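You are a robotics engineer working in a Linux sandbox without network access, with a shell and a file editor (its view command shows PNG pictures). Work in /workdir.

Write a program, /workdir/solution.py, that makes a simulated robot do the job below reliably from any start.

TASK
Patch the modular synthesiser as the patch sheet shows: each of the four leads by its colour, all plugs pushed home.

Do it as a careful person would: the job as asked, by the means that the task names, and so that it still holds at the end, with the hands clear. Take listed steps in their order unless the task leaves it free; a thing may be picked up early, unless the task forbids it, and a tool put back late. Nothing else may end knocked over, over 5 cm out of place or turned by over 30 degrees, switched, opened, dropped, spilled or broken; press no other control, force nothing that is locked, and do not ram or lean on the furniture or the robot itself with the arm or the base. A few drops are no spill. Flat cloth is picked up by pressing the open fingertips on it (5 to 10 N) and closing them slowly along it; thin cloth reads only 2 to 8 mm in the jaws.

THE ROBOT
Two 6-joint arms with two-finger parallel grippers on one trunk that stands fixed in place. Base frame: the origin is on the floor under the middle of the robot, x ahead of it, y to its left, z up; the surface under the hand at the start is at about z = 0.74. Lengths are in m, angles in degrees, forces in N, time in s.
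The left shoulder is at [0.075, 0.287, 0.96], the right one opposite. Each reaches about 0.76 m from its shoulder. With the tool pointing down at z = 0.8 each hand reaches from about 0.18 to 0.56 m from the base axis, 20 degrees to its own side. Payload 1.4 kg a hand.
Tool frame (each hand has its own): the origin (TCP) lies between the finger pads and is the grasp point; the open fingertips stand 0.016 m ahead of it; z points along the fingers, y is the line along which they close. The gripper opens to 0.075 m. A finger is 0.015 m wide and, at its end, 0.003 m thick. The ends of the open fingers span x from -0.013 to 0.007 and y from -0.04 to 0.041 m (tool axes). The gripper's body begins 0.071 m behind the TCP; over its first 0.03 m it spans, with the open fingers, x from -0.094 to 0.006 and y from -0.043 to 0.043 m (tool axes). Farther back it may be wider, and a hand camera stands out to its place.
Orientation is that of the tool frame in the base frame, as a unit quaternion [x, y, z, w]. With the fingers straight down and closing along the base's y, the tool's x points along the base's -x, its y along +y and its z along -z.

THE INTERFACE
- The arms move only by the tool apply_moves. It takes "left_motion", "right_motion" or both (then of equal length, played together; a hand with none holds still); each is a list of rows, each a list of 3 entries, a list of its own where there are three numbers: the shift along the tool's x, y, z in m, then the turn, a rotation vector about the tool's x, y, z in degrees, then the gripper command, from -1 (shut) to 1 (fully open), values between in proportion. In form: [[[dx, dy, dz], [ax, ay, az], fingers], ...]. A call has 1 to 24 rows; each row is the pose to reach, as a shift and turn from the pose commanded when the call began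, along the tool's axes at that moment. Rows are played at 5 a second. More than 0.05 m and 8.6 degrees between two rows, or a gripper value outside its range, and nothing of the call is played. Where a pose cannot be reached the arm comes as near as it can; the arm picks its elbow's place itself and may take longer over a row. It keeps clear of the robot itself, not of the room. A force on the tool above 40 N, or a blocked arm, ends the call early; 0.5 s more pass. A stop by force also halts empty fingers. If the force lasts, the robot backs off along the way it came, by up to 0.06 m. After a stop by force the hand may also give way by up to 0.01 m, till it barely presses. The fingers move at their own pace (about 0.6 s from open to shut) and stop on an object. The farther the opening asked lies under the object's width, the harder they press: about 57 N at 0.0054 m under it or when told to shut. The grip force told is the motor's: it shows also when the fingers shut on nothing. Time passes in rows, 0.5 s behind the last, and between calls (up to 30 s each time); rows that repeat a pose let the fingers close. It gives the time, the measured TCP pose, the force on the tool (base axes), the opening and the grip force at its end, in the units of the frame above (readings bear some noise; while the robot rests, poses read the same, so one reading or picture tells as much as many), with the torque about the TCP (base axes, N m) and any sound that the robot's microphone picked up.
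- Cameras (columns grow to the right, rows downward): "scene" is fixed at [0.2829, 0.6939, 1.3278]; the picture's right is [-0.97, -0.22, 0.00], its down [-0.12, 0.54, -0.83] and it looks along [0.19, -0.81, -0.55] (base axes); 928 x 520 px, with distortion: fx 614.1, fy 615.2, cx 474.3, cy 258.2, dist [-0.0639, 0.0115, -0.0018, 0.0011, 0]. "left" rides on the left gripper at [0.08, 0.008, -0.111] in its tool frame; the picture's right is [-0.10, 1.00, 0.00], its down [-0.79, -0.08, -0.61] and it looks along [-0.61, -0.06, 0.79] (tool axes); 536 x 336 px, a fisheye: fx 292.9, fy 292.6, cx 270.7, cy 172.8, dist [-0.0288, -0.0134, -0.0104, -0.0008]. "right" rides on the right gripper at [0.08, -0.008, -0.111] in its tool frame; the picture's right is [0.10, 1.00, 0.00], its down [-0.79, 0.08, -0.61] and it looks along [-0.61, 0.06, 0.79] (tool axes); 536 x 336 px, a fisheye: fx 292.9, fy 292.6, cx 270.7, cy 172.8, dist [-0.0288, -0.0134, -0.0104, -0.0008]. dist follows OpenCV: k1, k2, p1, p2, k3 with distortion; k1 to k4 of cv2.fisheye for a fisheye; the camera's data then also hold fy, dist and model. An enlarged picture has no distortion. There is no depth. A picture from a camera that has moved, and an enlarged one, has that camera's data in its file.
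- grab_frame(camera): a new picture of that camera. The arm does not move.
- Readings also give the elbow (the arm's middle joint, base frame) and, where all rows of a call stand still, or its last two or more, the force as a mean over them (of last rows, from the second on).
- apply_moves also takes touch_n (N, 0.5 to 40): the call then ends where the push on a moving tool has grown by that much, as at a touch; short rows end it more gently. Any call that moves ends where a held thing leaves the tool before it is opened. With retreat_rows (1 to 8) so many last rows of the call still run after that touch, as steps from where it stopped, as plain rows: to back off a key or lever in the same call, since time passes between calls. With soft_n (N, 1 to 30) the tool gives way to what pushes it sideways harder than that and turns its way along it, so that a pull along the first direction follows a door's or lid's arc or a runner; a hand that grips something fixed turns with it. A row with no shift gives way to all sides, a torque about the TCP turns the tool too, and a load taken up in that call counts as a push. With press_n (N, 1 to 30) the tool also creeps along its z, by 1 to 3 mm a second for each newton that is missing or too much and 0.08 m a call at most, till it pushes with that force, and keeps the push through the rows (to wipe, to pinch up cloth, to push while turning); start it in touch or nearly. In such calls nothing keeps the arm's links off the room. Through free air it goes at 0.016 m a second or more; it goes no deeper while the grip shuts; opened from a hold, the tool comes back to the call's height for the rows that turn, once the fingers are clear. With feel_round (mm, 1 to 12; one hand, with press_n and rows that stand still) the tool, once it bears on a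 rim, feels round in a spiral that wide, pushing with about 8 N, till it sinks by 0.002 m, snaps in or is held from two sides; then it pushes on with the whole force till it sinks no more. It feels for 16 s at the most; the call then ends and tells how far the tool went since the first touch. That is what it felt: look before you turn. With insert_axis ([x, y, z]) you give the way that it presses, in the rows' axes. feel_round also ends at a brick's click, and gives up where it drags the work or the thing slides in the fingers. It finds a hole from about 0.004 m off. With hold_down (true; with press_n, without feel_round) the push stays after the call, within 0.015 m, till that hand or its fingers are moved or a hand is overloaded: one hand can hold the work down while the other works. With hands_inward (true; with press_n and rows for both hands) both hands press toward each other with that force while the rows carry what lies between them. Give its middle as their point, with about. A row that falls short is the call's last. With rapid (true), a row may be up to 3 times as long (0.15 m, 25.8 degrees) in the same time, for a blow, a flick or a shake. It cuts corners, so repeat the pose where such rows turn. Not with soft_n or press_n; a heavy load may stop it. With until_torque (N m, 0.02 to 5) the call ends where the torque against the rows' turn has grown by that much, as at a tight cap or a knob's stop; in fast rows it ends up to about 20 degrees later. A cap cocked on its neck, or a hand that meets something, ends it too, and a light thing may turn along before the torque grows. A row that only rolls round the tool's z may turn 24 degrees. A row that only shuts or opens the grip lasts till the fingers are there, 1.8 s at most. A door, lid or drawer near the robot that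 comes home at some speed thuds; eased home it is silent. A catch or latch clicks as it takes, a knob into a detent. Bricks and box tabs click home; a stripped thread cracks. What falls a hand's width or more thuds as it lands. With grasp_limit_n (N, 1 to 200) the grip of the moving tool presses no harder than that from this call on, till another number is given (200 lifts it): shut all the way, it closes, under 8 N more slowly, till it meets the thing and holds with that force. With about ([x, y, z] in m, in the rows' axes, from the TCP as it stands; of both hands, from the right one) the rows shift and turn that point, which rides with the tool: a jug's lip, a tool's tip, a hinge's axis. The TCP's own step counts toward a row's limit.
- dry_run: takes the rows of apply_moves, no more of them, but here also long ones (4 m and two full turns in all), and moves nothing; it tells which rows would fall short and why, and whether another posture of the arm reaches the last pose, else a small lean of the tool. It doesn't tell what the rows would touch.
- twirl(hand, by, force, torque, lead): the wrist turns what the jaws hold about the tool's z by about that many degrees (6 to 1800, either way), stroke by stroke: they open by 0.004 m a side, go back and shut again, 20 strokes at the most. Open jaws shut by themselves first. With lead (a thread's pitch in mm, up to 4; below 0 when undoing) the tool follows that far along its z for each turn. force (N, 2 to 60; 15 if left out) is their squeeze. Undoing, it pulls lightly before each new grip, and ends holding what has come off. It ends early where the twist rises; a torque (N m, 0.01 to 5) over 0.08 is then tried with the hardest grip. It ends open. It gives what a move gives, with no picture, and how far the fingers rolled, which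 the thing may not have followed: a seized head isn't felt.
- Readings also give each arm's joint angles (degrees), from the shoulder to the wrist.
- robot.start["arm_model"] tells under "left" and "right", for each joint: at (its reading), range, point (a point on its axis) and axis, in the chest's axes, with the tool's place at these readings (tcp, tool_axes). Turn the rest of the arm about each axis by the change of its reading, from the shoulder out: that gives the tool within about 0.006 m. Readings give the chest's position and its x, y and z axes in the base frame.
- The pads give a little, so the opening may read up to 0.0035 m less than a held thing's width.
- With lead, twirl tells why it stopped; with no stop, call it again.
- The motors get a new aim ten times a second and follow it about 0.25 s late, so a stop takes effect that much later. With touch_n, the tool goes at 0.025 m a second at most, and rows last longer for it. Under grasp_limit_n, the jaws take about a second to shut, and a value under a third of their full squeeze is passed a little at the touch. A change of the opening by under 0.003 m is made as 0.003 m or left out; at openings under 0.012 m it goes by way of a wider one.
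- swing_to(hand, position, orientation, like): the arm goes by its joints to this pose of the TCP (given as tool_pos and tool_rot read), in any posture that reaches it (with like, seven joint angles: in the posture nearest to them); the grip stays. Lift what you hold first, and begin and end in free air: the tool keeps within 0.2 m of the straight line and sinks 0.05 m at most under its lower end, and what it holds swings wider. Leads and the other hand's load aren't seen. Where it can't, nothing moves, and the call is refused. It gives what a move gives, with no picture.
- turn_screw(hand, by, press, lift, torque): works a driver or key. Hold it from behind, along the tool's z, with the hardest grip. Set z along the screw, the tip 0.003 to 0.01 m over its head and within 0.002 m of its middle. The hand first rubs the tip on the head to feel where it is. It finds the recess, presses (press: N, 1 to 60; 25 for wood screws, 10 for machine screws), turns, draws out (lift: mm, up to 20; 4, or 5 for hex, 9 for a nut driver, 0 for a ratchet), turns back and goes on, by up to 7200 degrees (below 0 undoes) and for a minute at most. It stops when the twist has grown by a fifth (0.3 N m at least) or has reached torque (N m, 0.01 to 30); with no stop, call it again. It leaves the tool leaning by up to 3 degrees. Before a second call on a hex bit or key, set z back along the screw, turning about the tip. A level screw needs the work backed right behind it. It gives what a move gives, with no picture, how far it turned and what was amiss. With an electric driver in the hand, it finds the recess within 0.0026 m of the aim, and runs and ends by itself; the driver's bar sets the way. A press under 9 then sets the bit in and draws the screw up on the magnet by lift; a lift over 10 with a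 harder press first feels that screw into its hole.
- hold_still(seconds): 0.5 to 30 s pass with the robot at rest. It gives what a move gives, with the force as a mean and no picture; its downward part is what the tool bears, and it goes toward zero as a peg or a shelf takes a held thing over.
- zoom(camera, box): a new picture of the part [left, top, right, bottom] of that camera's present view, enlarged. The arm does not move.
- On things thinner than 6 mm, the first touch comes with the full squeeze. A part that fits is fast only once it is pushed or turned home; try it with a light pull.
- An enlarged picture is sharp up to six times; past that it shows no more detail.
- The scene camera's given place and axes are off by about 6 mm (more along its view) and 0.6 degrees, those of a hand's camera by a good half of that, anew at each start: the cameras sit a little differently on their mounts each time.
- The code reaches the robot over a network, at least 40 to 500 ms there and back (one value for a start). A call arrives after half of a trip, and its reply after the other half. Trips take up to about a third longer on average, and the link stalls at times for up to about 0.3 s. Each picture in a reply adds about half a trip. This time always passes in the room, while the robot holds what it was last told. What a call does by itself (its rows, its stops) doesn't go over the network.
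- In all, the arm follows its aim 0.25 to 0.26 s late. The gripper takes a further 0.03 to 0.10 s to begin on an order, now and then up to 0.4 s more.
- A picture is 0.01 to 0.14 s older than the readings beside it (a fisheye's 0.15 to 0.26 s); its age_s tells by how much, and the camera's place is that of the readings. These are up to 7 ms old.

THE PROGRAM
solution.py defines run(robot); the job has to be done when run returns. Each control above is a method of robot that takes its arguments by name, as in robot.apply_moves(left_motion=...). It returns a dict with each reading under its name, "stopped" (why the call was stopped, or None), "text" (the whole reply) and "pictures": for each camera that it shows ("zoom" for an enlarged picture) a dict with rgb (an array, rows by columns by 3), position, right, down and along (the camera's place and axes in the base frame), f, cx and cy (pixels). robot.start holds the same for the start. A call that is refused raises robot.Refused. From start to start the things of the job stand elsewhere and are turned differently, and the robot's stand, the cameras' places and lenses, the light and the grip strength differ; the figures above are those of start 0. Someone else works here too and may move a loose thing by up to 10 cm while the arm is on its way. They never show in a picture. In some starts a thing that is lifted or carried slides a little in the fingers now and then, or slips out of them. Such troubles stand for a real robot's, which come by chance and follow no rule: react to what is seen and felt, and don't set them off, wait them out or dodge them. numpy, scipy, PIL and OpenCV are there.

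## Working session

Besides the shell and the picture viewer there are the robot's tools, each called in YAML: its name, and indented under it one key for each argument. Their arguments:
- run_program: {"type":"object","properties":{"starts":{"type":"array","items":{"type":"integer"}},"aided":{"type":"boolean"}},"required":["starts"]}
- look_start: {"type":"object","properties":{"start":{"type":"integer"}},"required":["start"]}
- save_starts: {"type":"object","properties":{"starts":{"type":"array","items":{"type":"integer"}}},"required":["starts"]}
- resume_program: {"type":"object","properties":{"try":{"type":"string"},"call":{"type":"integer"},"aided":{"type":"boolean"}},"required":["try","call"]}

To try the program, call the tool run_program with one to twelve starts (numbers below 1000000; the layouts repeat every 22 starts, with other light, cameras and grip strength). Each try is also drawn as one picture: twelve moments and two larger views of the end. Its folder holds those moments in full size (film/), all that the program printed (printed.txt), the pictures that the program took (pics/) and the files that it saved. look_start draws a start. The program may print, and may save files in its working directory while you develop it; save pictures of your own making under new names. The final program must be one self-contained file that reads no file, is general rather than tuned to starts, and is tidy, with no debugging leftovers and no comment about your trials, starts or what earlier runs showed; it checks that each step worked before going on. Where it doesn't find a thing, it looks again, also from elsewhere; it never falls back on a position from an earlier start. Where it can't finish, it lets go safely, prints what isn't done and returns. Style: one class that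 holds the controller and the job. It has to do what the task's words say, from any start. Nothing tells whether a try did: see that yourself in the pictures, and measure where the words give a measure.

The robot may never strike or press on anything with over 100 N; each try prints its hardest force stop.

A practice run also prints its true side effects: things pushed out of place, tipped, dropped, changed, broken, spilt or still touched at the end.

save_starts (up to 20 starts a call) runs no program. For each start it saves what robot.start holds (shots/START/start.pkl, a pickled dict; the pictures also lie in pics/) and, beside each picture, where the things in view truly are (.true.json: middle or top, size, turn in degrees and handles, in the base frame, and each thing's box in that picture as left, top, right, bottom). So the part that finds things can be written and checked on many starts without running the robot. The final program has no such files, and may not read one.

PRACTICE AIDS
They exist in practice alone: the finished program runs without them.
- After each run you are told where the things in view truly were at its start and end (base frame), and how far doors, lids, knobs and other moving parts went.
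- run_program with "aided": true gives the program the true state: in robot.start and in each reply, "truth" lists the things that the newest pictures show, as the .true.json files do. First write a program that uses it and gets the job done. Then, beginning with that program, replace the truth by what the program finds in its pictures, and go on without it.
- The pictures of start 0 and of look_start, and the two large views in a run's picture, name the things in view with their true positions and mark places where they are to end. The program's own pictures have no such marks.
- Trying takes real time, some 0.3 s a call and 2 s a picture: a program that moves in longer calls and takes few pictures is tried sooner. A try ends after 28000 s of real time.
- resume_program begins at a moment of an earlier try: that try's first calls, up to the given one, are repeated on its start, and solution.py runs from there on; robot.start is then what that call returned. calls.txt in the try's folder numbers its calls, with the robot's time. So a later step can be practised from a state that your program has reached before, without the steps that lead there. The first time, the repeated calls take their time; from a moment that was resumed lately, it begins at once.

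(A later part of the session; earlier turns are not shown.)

```bash
cd /workdir && cat src/c_plugs.py src/d_arms.py
```

```text
# ---------------------------------------------------------------- the fingers

def finger_edges(width):
    """Points on the outline of the two fingertips as their camera sees them, the directions out of it and across both."""
    outer = [[0.005, 0.00333 + 0.178 * (FINGERTIP - z), z, 0, 1, 0.178, 1, 0, 0] for z in np.linspace(0.001, 0.015, 20)]
    inner = [[x, 0, FINGERTIP, 0, -1, 0, 0, 0, 1] for x in np.linspace(-0.005, 0.004, 16)]
    end = [[0.006, y, FINGERTIP + 0.0003, 0, 0, 1, 1, 0, 0] for y in np.linspace(0.0012, 0.002, 4)]
    one = np.array(outer + inner + end) + np.eye(9)[1] * width / 2
    return np.split(np.vstack([one, one * np.tile([1, -1, 1], 3)]), 3, axis=1)


def fit_fingers(view, width):
    """The tool's pose in its camera's frame, from the open fingertips; None if they don't stand out."""
    points, outward, across = finger_edges(width)
    grey = cv2.GaussianBlur(view.rgb.mean(2), (0, 0), 1.5)
    shifts = grid(*[np.arange(-0.012, 0.0121, 0.0005)] * 2, [-0.006, -0.003, 0, 0.003, 0.006])
    inside, outside = (sample(grey, project(view, placed(view.tool, points + gap * outward) + shifts[:, None]))[0][..., 0]
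                       for gap in (-0.0007, 0.0007))
    best = shifts[np.argmax(np.clip((outside - inside) / (outside + inside + 10), -0.1, 0.15).sum(1))]

    def outline(trial):
        return placed(trial, points), (outward @ trial[:3, :3].T, across @ trial[:3, :3].T)

    def find_edges(pixels, normals, reach):
        return falling_edges(-np.log(grey + 10), pixels, normals, reach, 0.06)

    pose, seen = fit_outline(view, shifted(view.tool, best), outline, find_edges, (6, 4, 3, 2), [0.01] * 3 + [0.015] * 3)
    return pose if seen.mean() > 0.7 else None


def fit_profile(view, tool):
    """A shut hand's pose in the frame of a camera that sees it from the side, and the pixels that its fingers cover."""
    corners = np.array([[0.0062, 1, -0.02], [0.0062, 1, FINGERTIP], [-0.0052, 1, FINGERTIP], [-0.04, 1, -0.02]])
    corners[:, 1] = 0.0065 * np.sign(inv(tool)[1, 3])
    points = np.linspace(corners[:-1], corners[1:], 22, axis=1)[:, 3:-3].reshape(-1, 3)
    outward = np.repeat(unit(np.cross([0, 1, 0], np.diff(corners, axis=0))), 16, 0)
    dark = -np.log(cv2.GaussianBlur(view.rgb.max(2), (0, 0), 1.5) + 10)
    shifts = grid(np.arange(-0.012, 0.0121, 0.0005), [0], np.arange(-0.012, 0.0121, 0.0005))
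    inside, outside = (sample(dark, project(view, placed(tool, points + gap * outward + shifts[:, None])))[0][..., 0]
                       for gap in (-0.0007, 0.0007))
    guess = tool @ frame(shifts[np.argmax(np.clip(inside - outside, -0.2, 0.4).sum(1))])

    def outline(trial):
        return placed(trial, points), (outward @ trial[:3, :3].T, trial[:3, 1])

    def find_edges(pixels, normals, reach):
        return falling_edges(dark, pixels, normals, reach, 0.06)

    tool, seen = fit_outline(view, guess, outline, find_edges, (6, 4, 3), [0.005, 0.0005, 0.005, 0.001, 0.01, 0.001])
    cover = cv2.fillConvexPoly(np.zeros(dark.shape, np.uint8), project(view, placed(tool, corners)).astype(np.int32), 1)
    return tool if seen.mean() > 0.6 else guess, cv2.dilate(cover, np.ones((9, 9))).astype(np.float32)


# ---------------------------------------------------------------- the plugs

def tint_of(rgb, colour):
    """About 1 where a picture has a lead's colour, and under a half elsewhere."""
    red, green, blue = np.moveaxis((rgb + 3) / (rgb.sum(-1, keepdims=True) + 9), -1, 0)
    if colour == "red":
        return (red - green - 0.03) / 0.34
    if colour == "yellow":
        return (np.minimum(red, green) - blue - 0.09) / 0.2
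    if colour == "green":
        return (green - np.maximum(red + 0.075, blue)) / 0.19
    return (blue - green) / 0.28


def tinted_share(view, points, colour):
    """The share of some points in the camera's frame at which the picture has a lead's colour."""
    return (tint_of(sample(view.rgb, project(view, points))[0], colour) > 0.6).mean()


def falling_edges(field, pixels, normals, reach, least):
    """How far along each normal a field falls most steeply; nan where it hardly falls."""
    half = int(np.ceil(reach))
    span = np.arange(-half - 2, half + 3.0)
    lines = pixels[:, None] + span[:, None] * normals[:, None]
    profile, inside = sample(field, np.stack([lines + k * normals[:, None, ::-1] * [1, -1] for k in (-1, 0, 1)]))
    profile = profile.mean(0)[..., 0]
    fall = profile[:, :-2] - profile[:, 2:]
    best = np.argmax(fall[:, 1:-1], 1) + 1
    before, at, after = (fall[np.arange(len(best)), best + k] for k in (-1, 0, 1))
    gaps = span[best + 1] + 0.5 * (after - before) / np.maximum(2 * at - before - after, 1e-6)
    return np.where(inside.all((0, 2)) & (at > least) & (at >= np.maximum(before, after)), gaps, np.nan)


def on_table(view, pixels, height):
    """Where the rays through these pixels come down to a height over the table."""
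    rays = np.c_[(pixels - view.centre) / view.f, np.ones(len(pixels))] @ view.pose[:3, :3].T
    reach = (view.pose[2, 3] - TABLE_Z - height) / np.maximum(-rays[:, 2:], 1e-3)
    return view.pose[:3, 3] + reach * rays


def plug_outline(pose):
    """A plug's coloured outline as a camera at the origin sees it. The pose's x runs from the barrel's face to the cable."""
    axis, face = pose[:3, 0], pose[:3, 3]
    toward = unit((face @ axis) * axis - face)
    sideways = np.cross(axis, toward)
    along, radius, slope = np.tile(PLUG_SIDES, (2, 1)).T[..., None]
    cosine = np.clip((slope * (face @ axis + along) + radius) / -(face @ toward), -0.95, 0.95)
    radial = cosine * toward + np.sqrt(1 - cosine ** 2) * np.repeat([1, -1], len(PLUG_SIDES))[:, None] * sideways
    normals = unit(radial + slope * axis)
    points = face + along * axis + radius * radial
    rim_along, rim_radius, rim_side, rim_way = np.vstack([PLUG_RIMS, PLUG_RIMS * [1, 1, -1, 1]]).T[..., None]
    near = np.sign(rim_way * (face @ axis + rim_along))
    rim_radial = rim_side / rim_radius * sideways + near * np.sqrt(1 - (rim_side / rim_radius) ** 2) * toward
    return (np.vstack([points, face + rim_along * axis + rim_radius * rim_radial]),
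            (np.vstack([normals, rim_way * axis]), np.vstack([points, rim_radial])))


def fit_plug(view, tint, pose, spread, cover=np.zeros((1, 1))):
    """A plug's exact pose in the camera's frame from a near one, and the share of its outline that confirms it."""
    def tints(stretch, slides):
        points = grid(np.linspace(*stretch, 8), [-0.002, 0, 0.002], [0]) + np.multiply.outer(slides, [[1, 0, 0]])
        return np.clip(sample(tint, project(view, placed(pose, points)))[0], 0, 0.7).mean((1, 2))

    slides = np.linspace(-2.5, 2.5, 41) * spread[0]
    pose = pose @ frame([slides[np.argmax(tints((0.001, 0.005), slides) - tints((-0.008, -0.001), slides) - 2 * np.abs(slides))], 0, 0])
    field = tint * view.rgb.sum(2)
    level = np.median(sample(field, project(view, placed(pose, grid(np.linspace(0.003, 0.023, 9), [0], [0]))))[0])

    def find_edges(pixels, normals, reach):
        gaps = falling_edges(field, pixels, normals, reach, 0.08 * max(level, 40))
        return np.where(sample(cover, pixels + normals * np.nan_to_num(gaps)[:, None])[0][:, 0] > 0.5, np.nan, gaps)

    reaches = np.maximum(np.array([0.003, 0.0015, 0.0008, 0.0005]) * view.f / pose[2, 3], 3)
    pose, seen = fit_outline(view, pose, plug_outline, find_edges, reaches, spread)
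    pin = sample(tint, project(view, placed(pose, grid(np.linspace(-0.012, -0.005, 8), [0], [0]))))[0]
    return pose, seen.mean() * ((pin > 0.5).mean() < 0.8)


def fit_held_plug(view, colour, tool, held):
    """A plug's pose in the frame of a tool that is seen from the side; None unless it is near to the one expected."""
    tool, cover = fit_profile(view, tool)
    tint = tint_of(view.rgb, colour)
    for leans in ((0,), (-0.25, 0.25)):
        pose, share = max((fit_plug(view, tint, tool @ nudged(held, [0, 0, deeper, 0, lean, 0], middle_of(held)),
                                    [0.004, 1e-4, 0.003, 1e-4, 0.15, 1e-3], cover)
                           for lean, deeper in product(leans, (0, 0.0035, -0.0035))), key=lambda fit: fit[1])
        if share > 0.35:
            return inv(tool) @ pose
    return None


def lying_plugs(view, colour, least):
    """The poses, in the base frame, of the plugs of a colour that lie on the table and show this share of their outline."""
    glint = int(0.003 * view.f / (view.pose[2, 3] - TABLE_Z + 0.04)) | 1
    tint = cv2.morphologyEx(tint_of(view.rgb, colour), cv2.MORPH_CLOSE, np.ones((glint, glint)))
    marked = np.clip(2 * tint - 0.5, 0, 1) * view.clear
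    cells = on_table(view, np.argwhere(marked > 0.5)[:, ::-1], BARREL_RADIUS)
    cells = np.unique(np.round(cells[(np.abs(cells[:, :2] - [0.38, 0]) < [0.25, 0.6]).all(1)] / 0.002), axis=0) * 0.002
    cells[:, 2] = TABLE_Z + BARREL_RADIUS

    def marks(points):
        return sample(marked, project(view, placed(inv(view.pose), points)))[0][..., 0]

    cells = cells[marks(cells[:, None] + grid(*[[-0.0025, 0, 0.0025]] * 2, [0])).mean(1) > 0.75][:2000]
    parts = [(grid(np.linspace(-0.011, 0.011, 6), [-0.0033, 0, 0.0033], [0]), 1.0),
             (grid(np.linspace(-0.010, 0.010, 4), [-0.0085, 0.0085], [0]), -0.6),
             (grid([-0.016, -0.02], [-0.003, 0, 0.003], [0]), -0.5),
             (grid([0.016, 0.02, 0.024], [0], [0]), 0.3),
             (grid([0.017, 0.021], [-0.0055, 0.0055], [0]), -0.3)]
    headings = np.arange(0, 360, 10)
    scores = np.array([sum(weight * marks(cells[:, None] + placed(flat_frame(0, heading), points)).mean(1)
                           for points, weight in parts) for heading in headings])
    plugs = []
    while scores.size and scores.max() > 0.9:
        heading, cell = np.unravel_index(np.argmax(scores), scores.shape)
        scores[:, norm(cells - cells[cell], axis=1) < 0.011] = 0
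        guess = inv(view.pose) @ flat_frame(cells[cell], headings[heading]) @ frame([-BARREL_LENGTH / 2, 0, 0])
        fits = [fit_plug(view, tint, shifted(guess, nearer * unit(-guess[:3, 3])), [0.003, 0.01, 0.006, 1e-4, 0.15, 0.3])
                for nearer in (0, 0.006, -0.006, 0.012, 0.018)]
        pose, share = max(fits, key=lambda fit: min(fit[1], 0.85))
        whole = sample(view.clear, project(view, placed(pose, [[-0.003, 0, 0], [0.034, 0, 0]])))[0].min() > 0.5
        pose = view.pose @ pose
        if share > least and whole and all(norm(middle_of(pose) - middle_of(other)) > 0.008 for other in plugs):
            plugs.append(pose)
    return plugs


def middle_of(plug):
    return placed(plug, [BARREL_LENGTH / 2, 0, 0])


def clutter_map(views, colour):
    """For each cell of the table map: 0 where the views show bare table or this lead, up to 1 where something else lies."""
    cells = grid(*(np.arange(count) * MAP_CELL for count in MAP_SHAPE), [0]) + MAP_CORNER
    seen, bare, taken = np.zeros((3, len(cells)), bool)
    for view in views:
        pixels = project(view, placed(inv(view.pose), cells))
        shown = sample(view.clear, pixels)[0][:, 0] > 0.5
        rgb = sample(cv2.GaussianBlur(view.rgb, (0, 0), 2), pixels)[0]
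        middle = shown & (np.abs(cells[:, :2] - [0.33, 0]) < [0.07, 0.2]).all(1)
        if middle.sum() < 100:
            continue
        ratio = np.log((rgb + 5) / (np.median(rgb[middle], 0) + 5))
        leads = {name: sample(cv2.dilate(tint_of(view.rgb, name), np.ones((7, 7))), pixels)[0][:, 0] > 0.55 for name in COLOURS}
        bare |= shown & (leads.pop(colour) | (np.ptp(ratio, axis=1) < 0.13) & (np.abs(ratio.mean(1)) < 0.6))
        taken |= shown & np.any(list(leads.values()), 0)
        seen |= shown
    other = ndimage.binary_opening((seen & ~bare).reshape(MAP_SHAPE), np.ones((3, 3)))
    return np.maximum(other | taken.reshape(MAP_SHAPE), 0.2 * ~seen.reshape(MAP_SHAPE))


def map_cells(points):
    return tuple(np.clip(np.rint((points - MAP_CORNER)[:, :2] / MAP_CELL).astype(int), 0, np.array(MAP_SHAPE) - 1).T)


def clutter_about(clutter, plug):
    """How much lies where tilted fingers go down on a plug at this pose."""
    room = grid(np.arange(-0.028, 0.09, MAP_CELL), np.arange(-0.028, 0.03, MAP_CELL), [0])
    weights = np.where(room[:, 0] < 0.05, 1, 0.3) * np.where(np.abs(room[:, 1]) < 0.021, 1, 0.3)
    return weights @ clutter[map_cells(placed(plug, room))]


def plug_area(plug):
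    """Points all over a plug and the first stretch of its cable."""
    return placed(plug, grid(np.arange(-PIN_LENGTH, 0.05, 0.001), [-0.004, 0, 0.004], [0]))


def touches_others(view, colour, panel):
    """Whether a view shows this lead against or across another one, in front of the synthesiser."""
    others = np.any([tint_of(view.rgb, other) > 0.6 for other in COLOURS if other != colour], 0)
    meetings = ndimage.binary_dilation(others, iterations=7) & (tint_of(view.rgb, colour) * view.clear > 0.6)
    x, y, _ = placed(inv(panel), on_table(view, np.argwhere(meetings)[:, ::-1], 0)).T
    return np.sum((np.abs(x + 0.2) < 0.135) & (np.abs(y) < 0.5)) > 3


def entries_of(sightings, colour):
    """Where along the synthesiser's front a lead runs in under it, from the middle outward."""
    places = np.arange(-0.1455, 0.146, 0.001)
    line = grid([-0.07], places, [TABLE_Z + 0.002 - PANEL_Z])
    tints = [sample(tint_of(view.rgb, colour) * view.clear, project(view, placed(pose, line)))[0][:, 0] for view, pose in sightings]
    stretches, count = ndimage.label(ndimage.binary_dilation(np.max(tints, 0) > 0.5, iterations=2))
    return sorted((places[stretches == index + 1].mean() for index in range(count)), key=abs)


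# ---------------------------------------------------------------- the arms

def tool_pose(position, yaw, pitch, roll=0):
    """A tool pose. With no yaw and pitch the fingers point down; a pitch above 0 points them away from the robot."""
    return frame(position, Rotation.from_euler("ZYX", [yaw, -pitch, roll], degrees=True).as_matrix() * [-1, 1, -1])


def tool_angles(pose):
    return Rotation.from_matrix(pose[:3, :3] * [-1, 1, -1]).as_euler("ZYX", degrees=True) * [1, -1, 1]


def way_between(first, last, count):
    """So many evenly spaced tool poses after the first, up to the last."""
    ends = [np.r_[pose[:3, 3], tool_angles(pose)] for pose in (first, last)]
    return [tool_pose(row[:3], *row[3:]) for row in np.linspace(*ends, count + 1)[1:]]


def rows_between(first, last, pace):
    yaw, pitch, roll = np.abs(tool_angles(last) - tool_angles(first))
    return int(max(norm(last[:3, 3] - first[:3, 3]) / pace, (np.hypot(yaw, pitch) + roll) / 7)) + 1


def in_rows(starts, paths, pace):
    """The hands' paths from their starts, cut in step into rows that the robot takes."""
    ways = {hand: [starts[hand]] for hand in paths}
    for goals in zip(*paths.values()):
        count = max(rows_between(way[-1], goal, pace) for way, goal in zip(ways.values(), goals))
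        for way, goal in zip(ways.values(), goals):
            way += way_between(way[-1], goal, count)
    return {hand: way[1:] for hand, way in ways.items()}


def arm_chain(model, chest):
    """An arm's moving joints in the base frame."""
    used = norm(model["axis"], axis=1) > 0.5
    tool = frame(model["tcp"], Rotation.from_matrix(np.transpose(model["tool_axes"])).as_matrix())
    return SimpleNamespace(used=used, at=np.radians(model["at"])[used], limits=np.radians(model["range"])[used].T, tool=chest @ tool,
                           points=placed(chest, model["point"])[used], axes=unit(np.array(model["axis"])[used]) @ chest[:3, :3].T)


def forward(arm, angles):
    """The tool's pose at these joint angles, and how it moves with each of them."""
    pose, points, axes = np.eye(4), [], []
    for point, axis, angle in zip(arm.points, arm.axes, angles - arm.at):
        points.append(placed(pose, point))
        axes.append(pose[:3, :3] @ axis)
        rotation = turn(axis * angle)
        pose = pose @ frame(point - rotation @ point, rotation)
    pose = pose @ arm.tool
    return pose, np.hstack([np.cross(axes, pose[:3, 3] - points), axes]).T


def solve(arm, goal):
    """The joint angles that put the tool at a pose, whatever their limits."""
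    angles = arm.at
    for _ in range(25):
        pose, slopes = forward(arm, angles)
        miss = offset(goal, pose, pose[:3, 3])
        if norm(miss) < 1e-5:
            break
        step = slopes.T @ np.linalg.solve(slopes @ slopes.T + 1e-5 * np.eye(6), miss)
        angles = angles + step * min(1, 0.5 / np.abs(step).max())
    return angles


def joint_change(arm, angles, change):
    """How the tool is carried when the joints turn on from these angles."""
    return forward(arm, angles + change)[0] @ inv(forward(arm, angles)[0])


def within_limits(arm, angles):
    return (angles > arm.limits[0] + 0.03).all() and (angles < arm.limits[1] - 0.03).all()


def eased(arm, pose):
    """The pose, with the fingers pitched away from the robot as far as the wrist's stop demands."""
    yaw, pitch, roll = tool_angles(pose)
    for tilt in range(0, 30, 2):
        trial = tool_pose(pose[:3, 3], yaw, pitch + tilt, roll)
        if solve(arm, trial)[3] < arm.limits[1, 3] - 0.03:
            break
    return trial


def hand_points(arm, angles):
    """Points that outline a hand: fingers, body, camera, and the wrist with its motor."""
    pose, slopes = forward(arm, angles)
    fingers = np.linspace(grid([-0.007, 0.006], [-0.02, 0.02], [FINGERTIP]), grid([-0.094, 0.006], [-0.04, 0.04], [-0.07]), 7)
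    hand = np.vstack([fingers.reshape(-1, 3), grid([-0.094, -0.044, 0.006], [-0.055, 0, 0.055], [-0.075, -0.11]),
                      grid([0.066, 0.094], [-0.022, 0.022], [-0.1, -0.13]), grid([-0.075, -0.013], [-0.02, 0.02], [-0.16, -0.2])])
    across, along = slopes[3:, 3:5].T
    motor = [0.031 * (np.cos(angle) * across + np.sin(angle) * np.cross(along, across)) - distance * along
             for angle, distance in grid(np.radians(np.arange(0, 360, 30)), [0.05, 0.072, 0.093])]
    return np.vstack([placed(pose, hand), placed(pose, [-0.044, 0, -0.166]) + motor])


def gap_between(points, others):
    """How far apart two sets of points are at least, where a plane parts them; 0 where none does."""
    ways = unit(grid(*[[-1, -0.4, 0, 0.4, 1]] * 3))
    return ((points @ ways.T).min(0) - (others @ ways.T).max(0)).max()


def pinch_pose(plug, yaw, pitch, along):
    """The tool pose whose fingertips rest on the table either side of a lying plug, so far along its barrel."""
    place = placed(plug, [along, 0, 0])
    place[2] = ground_of(plug) + 0.0063 * abs(np.sin(np.radians(pitch)))
    return tool_pose(place, (yaw + 180) % 360 - 180, pitch) @ frame([0, 0, -FINGERTIP])


def ground_of(plug):
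    """The height of the lowest point of a lying plug's barrel."""
    return placed(plug, [[0, 0, 0], [BARREL_LENGTH, 0, 0]])[:, 2].min() - BARREL_RADIUS


def fingertip_height(tool):
    return placed(tool, [[0.006, 0, FINGERTIP], [-0.0065, 0, FINGERTIP]])[:, 2].min()


def centred(tool, plug):
    """The pose in the tool's frame that a lying plug takes when fingers that rest on the table shut on it."""
    plug = inv(tool) @ raised(plug, fingertip_height(tool) - ground_of(plug))
    axis, side = unit(plug[:3, 0] * [1, 0, 1]), np.array([0, np.sign(plug[1, 1]), 0])
    return frame(middle_of(plug) * [1, 0, 1] - axis * BARREL_LENGTH / 2, np.transpose([axis, side, np.cross(axis, side)]))


def raised(pose, height):
    return shifted(pose, [0, 0, height])
```

```bash
cd /workdir && sed -n 1,400p src/e_job.py
```

```text
# ---------------------------------------------------------------- the job

class Patcher:
    """Patches the synthesiser. Each hand takes one end of a lead off the table, and they plug in by turns.

    Poses are true poses in the base frame; only commands and readings are in the arms' own, slightly wrong terms.
    A step that fails raises RuntimeError.
    """

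    def __init__(self, robot):
        self.robot = robot
        self.reading = start = robot.start
        chest = frame(start["chest position"], Rotation.from_matrix(np.transpose(start["chest axes"])).as_matrix())
        self.arms = {hand: arm_chain(start["arm_model"][hand], chest) for hand in SIDES}
        self.command = {hand: self.read_pose(hand) for hand in SIDES}
        self.opening = {hand: FULL_WIDTH for hand in SIDES}
        self.joint_error = {hand: np.zeros(6) for hand in SIDES}
        self.told_mount = {hand: inv(camera_pose(start["pictures"][hand])) @ self.read_pose(hand) for hand in SIDES}
        self.mount = dict(self.told_mount)
        self.lens = {hand: [start["pictures"][hand][name] for name in ("f", "cx", "cy")] for hand in SIDES}
        self.trail = {}
        self.held = {}
        self.panel = None
        self.patch = {}
        self.seated = {}
        self.proud = set()
        self.colour = None
        self.snapped = False

    # ------------------------------------------------------------ moving

    def read_pose(self, hand):
        return frame(self.reading[hand + "_tool_pos"], Rotation.from_quat(self.reading[hand + "_tool_rot"]).as_matrix())

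    def angles(self, hand):
        return np.radians(self.reading[hand + "_joint angles"])[self.arms[hand].used]

    def correction(self, hand):
        return joint_change(self.arms[hand], self.angles(hand), self.joint_error[hand])

    def pose(self, hand):
        return self.correction(hand) @ self.read_pose(hand)

    def as_command(self, hand, pose, force=(0, 0, 0)):
        """The command that brings the tool to a pose and has its fingertips press with a force there."""
        angles = solve(self.arms[hand], pose)
        slopes = forward(self.arms[hand], angles)[1]
        torques = slopes.T @ np.r_[force, np.cross(FINGERTIP * pose[:3, 2], force)]
        return joint_change(self.arms[hand], angles, torques / STIFFNESS - self.joint_error[hand]) @ pose

    def reaches(self, hand, pose):
        """Whether the hand can take this pose, clear of the synthesiser, its plugs and the robot's bench."""
        arm = self.arms[hand]
        angles = solve(arm, pose)
        if norm(forward(arm, angles)[0] - pose) > 1e-3 or not within_limits(arm, angles - self.joint_error[hand]):
            return False
        points = hand_points(arm, angles)
        on_bench = (points[:, 0] < BENCH_EDGE + 0.01) & (points[:, 2] < BENCH_TOP + 0.01)
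        x, y, z = placed(inv(self.panel), points).T
        on_synth = (np.abs(y) < 0.174) & (np.abs(x) < 0.079) & (z < np.where(x < 0, 0.009, 0.024))
        on_plugs = [(np.hypot(x - jack[0], y - jack[1]) < 0.028) & (z < 0.055) for jack in self.seated.values()]
        return not (on_bench.any() or on_synth.any() or np.any(on_plugs))

    def rows(self, hand, commands):
        grip = 2 * self.opening[hand] / FULL_WIDTH - 1
        return [[step[:3, 3].tolist(), np.degrees(turn_vector(step[:3, :3])).tolist(), grip]
                for step in inv(self.command[hand]) @ np.array(commands)]

    def allows(self, paths):
        """Whether the hands can take these poses together, clear of each other and of the robot's body."""
        outlines = [[hand_points(arm, solve(arm, pose)) for pose in paths.get(hand, [self.pose(hand)])] for hand, arm in self.arms.items()]
        if min(map(gap_between, *np.broadcast_arrays(*outlines))) < 0.005:
            return False
        motions = {hand + "_motion": self.rows(hand, [eased(self.arms[hand], self.as_command(hand, pose)) for pose in path])
                   for hand, path in paths.items()}
        return "fall short" not in self.robot.dry_run(**motions)["text"]

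    def play(self, commands, rests=1, pace=0.035, **options):
        """Send the hands through their lists of commands, in step, and see that no plug was lost on the way."""
        ways = in_rows(self.command, commands, pace)
        ways = {hand: [eased(self.arms[hand], row) for row in way + way[-1:] * rests] for hand, way in ways.items()}
        ways = in_rows(self.command, ways, 0.04)
        while any(ways.values()):
            motions = {hand + "_motion": self.rows(hand, way[:24]) for hand, way in ways.items()}
            self.reading = self.robot.apply_moves(**motions, **options)
            self.snapped |= "snap" in self.reading["text"]
            cut_short = self.reading["stopped"] or "out of reach" in self.reading["text"]
            for hand, way in ways.items():
                self.command[hand] = self.read_pose(hand) if cut_short else way[:24][-1]
                del way[:len(way) if cut_short else 24]
        for hand in list(self.held):
            if self.reading[hand + "_width"] < 0.006:
                del self.held[hand]
                raise RuntimeError(f"the plug slipped out of the {hand} hand")

    def send(self, paths, pace=0.035):
        """Lead the hands through their lists of poses, as far as they get."""
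        self.play({hand: [self.as_command(hand, pose) for pose in path] for hand, path in paths.items()}, pace=pace)

    def move(self, paths, pace=0.035):
        """Lead the hands through their lists of poses, and see that they arrive."""
        for limit in (0.008, 0.02):
            self.send(paths, pace)
            paths = {hand: path[-1:] for hand, path in paths.items() if norm(self.pose(hand)[:3, 3] - path[-1][:3, 3]) > limit}
            if not paths:
                return
            self.command.update({hand: self.read_pose(hand) for hand in paths})
        raise RuntimeError(f"the {min(paths)} hand did not get where it was sent")

    def adjust(self, hand, goal):
        """Make a short move from where the hand has got to in free air, which also takes out what it trails."""
        self.trail[hand] = inv(self.read_pose(hand)) @ self.command[hand]
        self.bear(hand, [goal], 0)

    def bear(self, hand, goals, force, **options):
        """Go on from an adjusting move through these poses, bearing down with a force."""
        self.play({hand: [self.as_command(hand, goal, [0, 0, -force]) @ self.trail[hand] for goal in goals]}, pace=0.008, **options)

    def touch_down(self, hand, pose):
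        """Lower the fingertips to a pose on the table, and on till the table bears them."""
        self.adjust(hand, raised(pose, -0.004))
        for depth in (0.004, 0.008):
            if self.pose(hand)[2, 3] > pose[2, 3] - depth + 0.002:
                return
            self.bear(hand, [raised(pose, -depth - 0.004)], 0)

    def grip(self, hand, opening):
        self.opening[hand] = opening
        self.play({hand: [self.command[hand]]}, rests=1 if opening else 3)
        return self.reading[hand + "_width"]

    def station(self, hand, x, y, z, yaw, pitch):
        """A pose given for the left hand, or its mirror image for the right."""
        return tool_pose([x, SIDES[hand] * y, z], SIDES[hand] * yaw, pitch)

    def park(self, hand, *away_from):
        """Take a free hand up and out to its side, clear of where the other one is and is to work."""
        if hand not in self.held:
            self.opening[hand] = FULL_WIDTH
            inner = max(SIDES[hand] * y for y in (self.pose(OTHER[hand])[1, 3], *away_from))
            self.move({hand: [self.station(hand, 0.31, np.clip(inner + 0.27, 0.24, 0.5), 0.97, 0, -3)]})

    def free_hands(self):
        return [hand for hand in SIDES if hand not in self.held]

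    # ------------------------------------------------------------ looking

    def look(self, hand, box):
        picture = self.robot.zoom(camera=hand, box=box)["pictures"]["zoom"]
        view = SimpleNamespace(rgb=picture["rgb"].astype(np.float32), f=picture["f"], centre=np.array([picture["cx"], picture["cy"]]),
                               pose=self.pose(hand) @ inv(self.mount[hand]), tool=self.mount[hand],
                               read=camera_pose(picture) @ self.told_mount[hand])
        view.clear = hand_mask(view, self.reading[hand + "_width"])
        return view

    def track_panel(self, view):
        """The panel's pose in a view's camera frame, sought about where it was; None if it isn't there."""
        guess = inv(view.pose) @ levelled(self.panel)
        fits = []
        for shift in grid([0], [0, -0.005, 0.005], [0, -0.004, 0.004, -0.008, 0.008]):
            fits.append(fit_panel(view, guess @ frame(shift), True, (12, 8, 5, 3, 2)))
            if fits[-1][1] >= 5:
                break
        pose, rings, _ = max(fits, key=lambda fit: fit[2])
        if rings >= 3:
            return pose
        return match_panel(view, scattered(guess, [0.004, 0.02, 0.03], 1500, np.random.default_rng(0)), True)

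    def find_panel(self):
        """Search the table for the synthesiser with the free hands. Gives the views that show it, each with its pose."""
        guesses = np.array([flat_frame([x, y, PANEL_Z], heading) for x, y, heading in
                            grid(np.arange(0.4, 0.68, 0.012), np.arange(-0.3, 0.31, 0.012), np.arange(-24, 25, 8))])
        for station in ((0.39, 0.12, 1.0, -10, 25), (0.4, 0.18, 0.98, -5, 35), (0.34, 0.1, 1.03, -20, 20)):
            self.move({hand: [self.station(hand, *station)] for hand in self.free_hands()})
            views = [self.look(hand, WIDE_BOX) for hand in self.free_hands()]
            poses = [match_panel(view, inv(view.pose) @ guesses, True) for view in views]
            sightings = [(view, pose) for view, pose in zip(views, poses) if pose is not None]
            for view, pose in sightings:
                self.panel = levelled(view.pose @ pose)
                return sightings
        raise RuntimeError("the synthesiser is not to be seen")

    def calibrate_cameras(self):
        """Find where each hand's camera sits, from the fingertips that it sees."""
        wanting = list(SIDES)
        for station in ((0.3, 0.16, 0.97, 0, -10), (0.3, 0.1, 0.92, 0, -10), (0.33, 0.2, 0.92, 10, -15), (0.38, 0.2, 1.03, 0, 60)):
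            self.move({hand: [self.station(hand, *station)] for hand in SIDES})
            for hand in list(wanting):
                mount = fit_fingers(self.look(hand, FINGER_BOX), self.reading[hand + "_width"])
                if mount is not None:
                    self.mount[hand] = mount
                    wanting.remove(hand)
            if not wanting:
                return
        raise RuntimeError("a camera does not show its fingertips")

    def calibrate_arms(self):
        """Find how far each joint stands from its reading, by looking at the panel from several postures."""
        for _ in range(3):
            self.find_panel()
            sightings = []
            for station in ((-0.2, 0.1, 0.17, -10, 8), (-0.1, 0.09, 0.12, -15, 25), (-0.075, 0.085, 0.07, -20, 52), (-0.15, 0.1, 0.17, -5, 42)):
                self.move({hand: [self.panel @ self.station(hand, *station)] for hand in SIDES})
                for hand in SIDES:
                    view = self.look(hand, WIDE_BOX)
                    pose = self.track_panel(view)
                    if pose is not None:
                        sightings.append((hand, self.angles(hand), view.read, pose))
            if all(sum(sighting[0] == hand for sighting in sightings) >= 3 for hand in SIDES) and self.explain(sightings):
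                return
        raise RuntimeError("the views of the panel do not agree")

    def explain(self, sightings):
        """Take the joint errors, camera tilts and panel pose that explain the sightings, if any do."""
        spread = np.r_[np.tile([0.035] * 6 + [0.008] * 3, 2), 0.03, 0.03, 0.1]

        def unpack(values):
            *arms, (x, y, heading) = np.split(values * spread, [9, 18])
            tips = {hand: placed(mount, [0, 0, FINGERTIP]) for hand, mount in self.mount.items()}
            return ({hand: arm[:6] for hand, arm in zip(SIDES, arms)},
                    {hand: nudged(self.mount[hand], np.r_[0, 0, 0, arm[6:]], tips[hand]) for hand, arm in zip(SIDES, arms)},
                    nudged(self.panel, [x, y, 0, 0, 0, heading], self.panel[:3, 3]))

        def misses(values):
            errors, mounts, panel = unpack(values)
            seen = [joint_change(self.arms[hand], angles, errors[hand]) @ read @ inv(mounts[hand]) @ pose
                    for hand, angles, read, pose in sightings]
            return np.r_[np.ravel([offset(pose, panel, panel[:3, 3]) / np.repeat([0.0007, 0.004], 3) for pose in seen]), values]

        fit = least_squares(misses, np.zeros(len(spread)), loss="soft_l1", f_scale=2)
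        if np.abs(fit.fun).mean() > 2:
            return False
        self.joint_error, self.mount, self.panel = unpack(fit.x)
        return True

    def read_patch(self):
        """Read off the sheet which two jacks each lead joins."""
        tilt = frame(0, turn([0, -np.radians(60), 0]))
        guesses = np.array([flat_frame(self.panel[:3, 3] + [x, y, z], heading) @ tilt for x, y, z, heading in
                            grid([0.07, 0.11, 0.15, 0.19], np.arange(-0.2, 0.21, 0.012), np.arange(0.06, 0.21, 0.012), [-15, 0, 15])])
        for station in ((-0.14, 0.09, 0.23, -10, 58), (-0.15, 0.14, 0.2, -15, 66), (-0.17, 0.09, 0.25, 0, 52)):
            self.move({hand: [self.panel @ self.station(hand, *station)] for hand in SIDES})
            for hand in SIDES:
                view = self.look(hand, WIDE_BOX)
                drawing = match_panel(view, inv(view.pose) @ guesses, False, 2.0)
                patch = drawing is not None and read_sheet(view, drawing)
                if patch:
                    self.patch = {colour: dict(zip(SIDES, sorted((JACKS[name] for name in names), key=lambda jack: -jack[1])))
                                  for colour, names in patch.items()}
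                    return
        raise RuntimeError("the patch sheet could not be read")

    def survey(self):
        """Look over the table with the free hands for a lead's loose plugs. Gives them and the views."""
        views, plugs = [], []
        taken = [middle_of(self.pose(hand) @ plug) for hand, plug in self.held.items()]
        taken += [placed(self.panel, jack + [0, 0, BARREL_LENGTH / 2]) for (lead, _), jack in self.seated.items() if lead == self.colour]
        least = max([0.19 - SIDES[hand] * self.pose(hand)[1, 3] for hand in self.held], default=-1)
        for x, y, *rest in ((0.33, 0.12, 1.0, 0, -2), (0.38, 0.2, 0.97, 0, 8), (0.33, 0.3, 0.98, 0, -2), (0.38, 0.09, 0.96, -10, 12),
                            (0.43, 0.28, 0.97, 0, 25), (0.29, 0.1, 0.93, 0, -12), (0.34, -0.04, 0.97, -25, 0)):
            self.move({hand: [self.station(hand, x, max(y, least if self.held else 0.09), *rest)] for hand in self.free_hands()})
            for hand in self.free_hands():
                views.append(self.look(hand, WIDE_BOX))
                eye = views[-1].pose[:3, 3]
                for plug in lying_plugs(views[-1], self.colour, 0.74):
                    ray = middle_of(plug) - eye
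                    plug = shifted(plug, ray * (TABLE_Z - ground_of(plug)) / ray[2])
                    if all(norm(middle_of(plug) - middle_of(other)) > 0.016 for other in plugs) \
                            and all(norm(unit(middle_of(plug) - eye) - unit(place - eye)) > 0.05 for place in taken):
                        plugs.append(plug)
            if len(plugs + taken) >= 2:
                break
        if not plugs:
            raise RuntimeError(f"a {self.colour} plug is not to be seen on the table")
        return plugs, views

    def plug_near(self, hand, plug, box, otherwise=None):
        """A fresh look at a plug that lies under the hand."""
        plugs = [other for other in lying_plugs(self.look(hand, box), self.colour, 0.62) if norm(middle_of(other) - middle_of(plug)) < 0.035]
        return min(plugs, key=lambda other: norm(middle_of(other) - middle_of(plug)), default=otherwise)

    def inspect(self, hand):
        """Measure how the plug sits between the fingers. False if it doesn't show, or a cable is caught with it."""
        view = self.look(hand, PLUG_BOX)
        pose, share = fit_plug(view, tint_of(view.rgb, self.colour), view.tool @ self.held[hand], [0.004, 0.0006, 0.0003, 1e-4, 0.006, 0.03])
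        if share < 0.3:
            return False
        self.held[hand] = inv(view.tool) @ pose
        fingers = placed(view.tool, grid([0.006], [-0.01, -0.008, 0.008, 0.01], np.linspace(-0.02, 0.005, 26)))
        return all(tinted_share(view, fingers if lead == self.colour else plug_area(pose), lead) < 0.05 for lead in COLOURS)

    # ------------------------------------------------------------ taking a lead off the table

    def first_grasp(self, hand, grasps):
        """The first of these grasps that the hand can go down on; None if there is none."""
        for grasp in grasps:
            if self.reaches(hand, grasp) and self.reaches(hand, raised(grasp, 0.03)) \
                    and self.allows({hand: [raised(grasp, 0.07), raised(grasp, 0.035), shifted(grasp, [0, -SIDES[hand] * 0.003, 0])]}):
                return grasp
        return None

    def plugging_grasp(self, hand, plug):
        """The tilted grasp from which a lying plug can be stood in a jack."""
        if abs(heading_of(plug)) > 65:
            return None
        return self.first_grasp(hand, [pinch_pose(plug, heading_of(plug), PICK_PITCH, GRIP_PLACE)])

    def carrying_grasp(self, hand, plug):
        """An upright grasp of a lying plug. Where room is short, the fingers may swing the plug round as they shut."""
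        return self.first_grasp(hand, (pinch_pose(plug, heading_of(plug) + flip + SIDES[hand] * twist, pitch, BARREL_LENGTH / 2)
                                       for flip, twist, pitch in grid([0, 180], [0, 15, 30], [0, -12, 12, -24, 24, 36])))

    def pick(self, hand, plug, grasp_of):
        """Go down on a lying plug and grip it. False, with the hand raised, if it isn't there or doesn't come right."""
        self.opening[hand] = 0.06
        grasp = grasp_of(hand, plug)
        if grasp is None:
            return False
        self.move({hand: [shifted(grasp, [0, SIDES[hand] * 0.02, 0.11]), raised(grasp, 0.04)]})
        plug = self.plug_near(hand, plug, PANEL_BOX)
        grasp = None if plug is None else grasp_of(hand, plug)
        if grasp is not None:
            self.opening[hand] = 0.034
            self.adjust(hand, raised(grasp, 0.016))
            plug = self.plug_near(hand, plug, PLUG_BOX, plug)
            grasp = grasp_of(hand, plug)
        if grasp is None:
            self.move({hand: [raised(self.pose(hand), 0.04)]})
            return False
        self.opening[hand] = PICK_WIDTH + 0.025 * abs(plug[:3, 0] @ grasp[:3, 1])
        self.adjust(hand, raised(grasp, 0.012))
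        self.touch_down(hand, grasp)
        return self.shut_on(hand, plug, exactly=grasp_of == self.plugging_grasp)

    def shut_on(self, hand, plug, exactly=True):
        """Grip the plug that lies between the fingers. False, with the hand raised, if it doesn't come right."""
        if 0.008 < self.grip(hand, 0) < 0.0115:
            self.held[hand] = centred(self.pose(hand), plug)
            seen = self.inspect(hand)
            if not exactly or seen and abs(placed(inv(self.held[hand]), [0, 0, FINGERTIP])[0] - GRIP_PLACE) < 0.0065:
                return True
            del self.held[hand]
        self.leave_plug(hand)
        return False

    def leave_plug(self, hand):
        self.grip(hand, PICK_WIDTH)
        self.move({hand: [raised(self.pose(hand), 0.05)]})

    def home_spot(self, hand):
        """Where a hand best takes up its plug. If the lead's other end is plugged in, that has to be within the lead's reach."""
        if (self.colour, OTHER[hand]) not in self.seated:
            return 0.26, 0.08
        x, y, _ = placed(self.panel, self.seated[self.colour, OTHER[hand]])
        return x - 0.21, SIDES[hand] * y + 0.05

    def free_spots(self, hand, clutter):
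        """The best places to lay a plug for this hand's tilted grasp."""
        changes = grid(np.arange(-0.03, 0.135, 0.01), np.arange(-0.08, 0.125, 0.02), [-15, 0, 15])
        spots = [flat_frame([x, SIDES[hand] * y, TABLE_Z + BARREL_RADIUS], SIDES[hand] * heading)
                 for x, y, heading in changes + [*self.home_spot(hand), 15]]
        costs = [0.5 * clutter_about(clutter, spot) for spot in spots] + ((changes / [0.04, 0.07, 20]) ** 2).sum(1)
        fit = (spots[index] for index in np.argsort(costs)
               if all(self.reaches(hand, raised(pinch_pose(spots[index], heading_of(spots[index]), PICK_PITCH, along), height))
                      for along, height in ((0, 0), (0.018, 0), (0.018, 0.03))))
        return list(islice(fit, 12))

    def resting_pose(self, hand, taker, clutter):
        """The tool pose that lays the held plug on a spot for the taker, turned as near to its heading as the wrist allows."""
        here = self.pose(hand)
        plug = here @ self.held[hand]
        yaw, pitch, _ = tool_angles(here)
        pitch += np.degrees(np.arcsin(plug[2, 0])) * np.sign(self.held[hand][0, 0])
        spots = self.free_spots(taker, clutter)
        for short, ahead, spot, lean in product((0, 35, 70, 105, 140), (0, 0.03), spots, (0, 8, 16, 24)):
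            swing = heading_of(spot) - SIDES[taker] * short - heading_of(plug)
            tool = tool_pose(0, (yaw + swing + 180) % 360 - 180, max(pitch - lean, PICK_PITCH))
            tool = shifted(tool, middle_of(spot) + [ahead, 0, 0] - middle_of(tool @ self.held[hand]))
            tool = raised(tool, TABLE_Z - min(ground_of(tool @ self.held[hand]), fingertip_height(tool)))
            if self.reaches(hand, tool) and self.reaches(hand, raised(tool, 0.04)):
                return tool
        raise RuntimeError("there is no room to lay a plug")

    def set_down(self, hand, tool):
        """Carry the held plug till it rests on the table at a pose of the tool, and give its place. The other end goes along."""
        here = self.pose(hand)
        path = [raised(here, 0.035), raised(tool, 0.035), raised(tool, 0.012)]
        if here[0, 3] > tool[0, 3] + 0.07:
            path.insert(1, tool_pose([tool[0, 3] + 0.04, here[1, 3], tool[2, 3] + 0.035], tool_angles(here)[0], tool_angles(tool)[1]))
        self.park(OTHER[hand], here[1, 3], tool[1, 3])
        self.move({hand: path, **{other: self.way_beside(other, path) for other in self.held if other != hand}}, 0.025)
        self.touch_down(hand, tool)
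        tool = self.pose(hand)
        plug = tool @ self.held.pop(hand)
        return flat_frame([*plug[:2, 3], min(ground_of(plug), fingertip_height(tool)) + BARREL_RADIUS], heading_of(plug))

    def way_beside(self, hand, path):
        """A path that holds a plug clear of the other hand on its way to a regrip, but within the lead's reach of it."""
```

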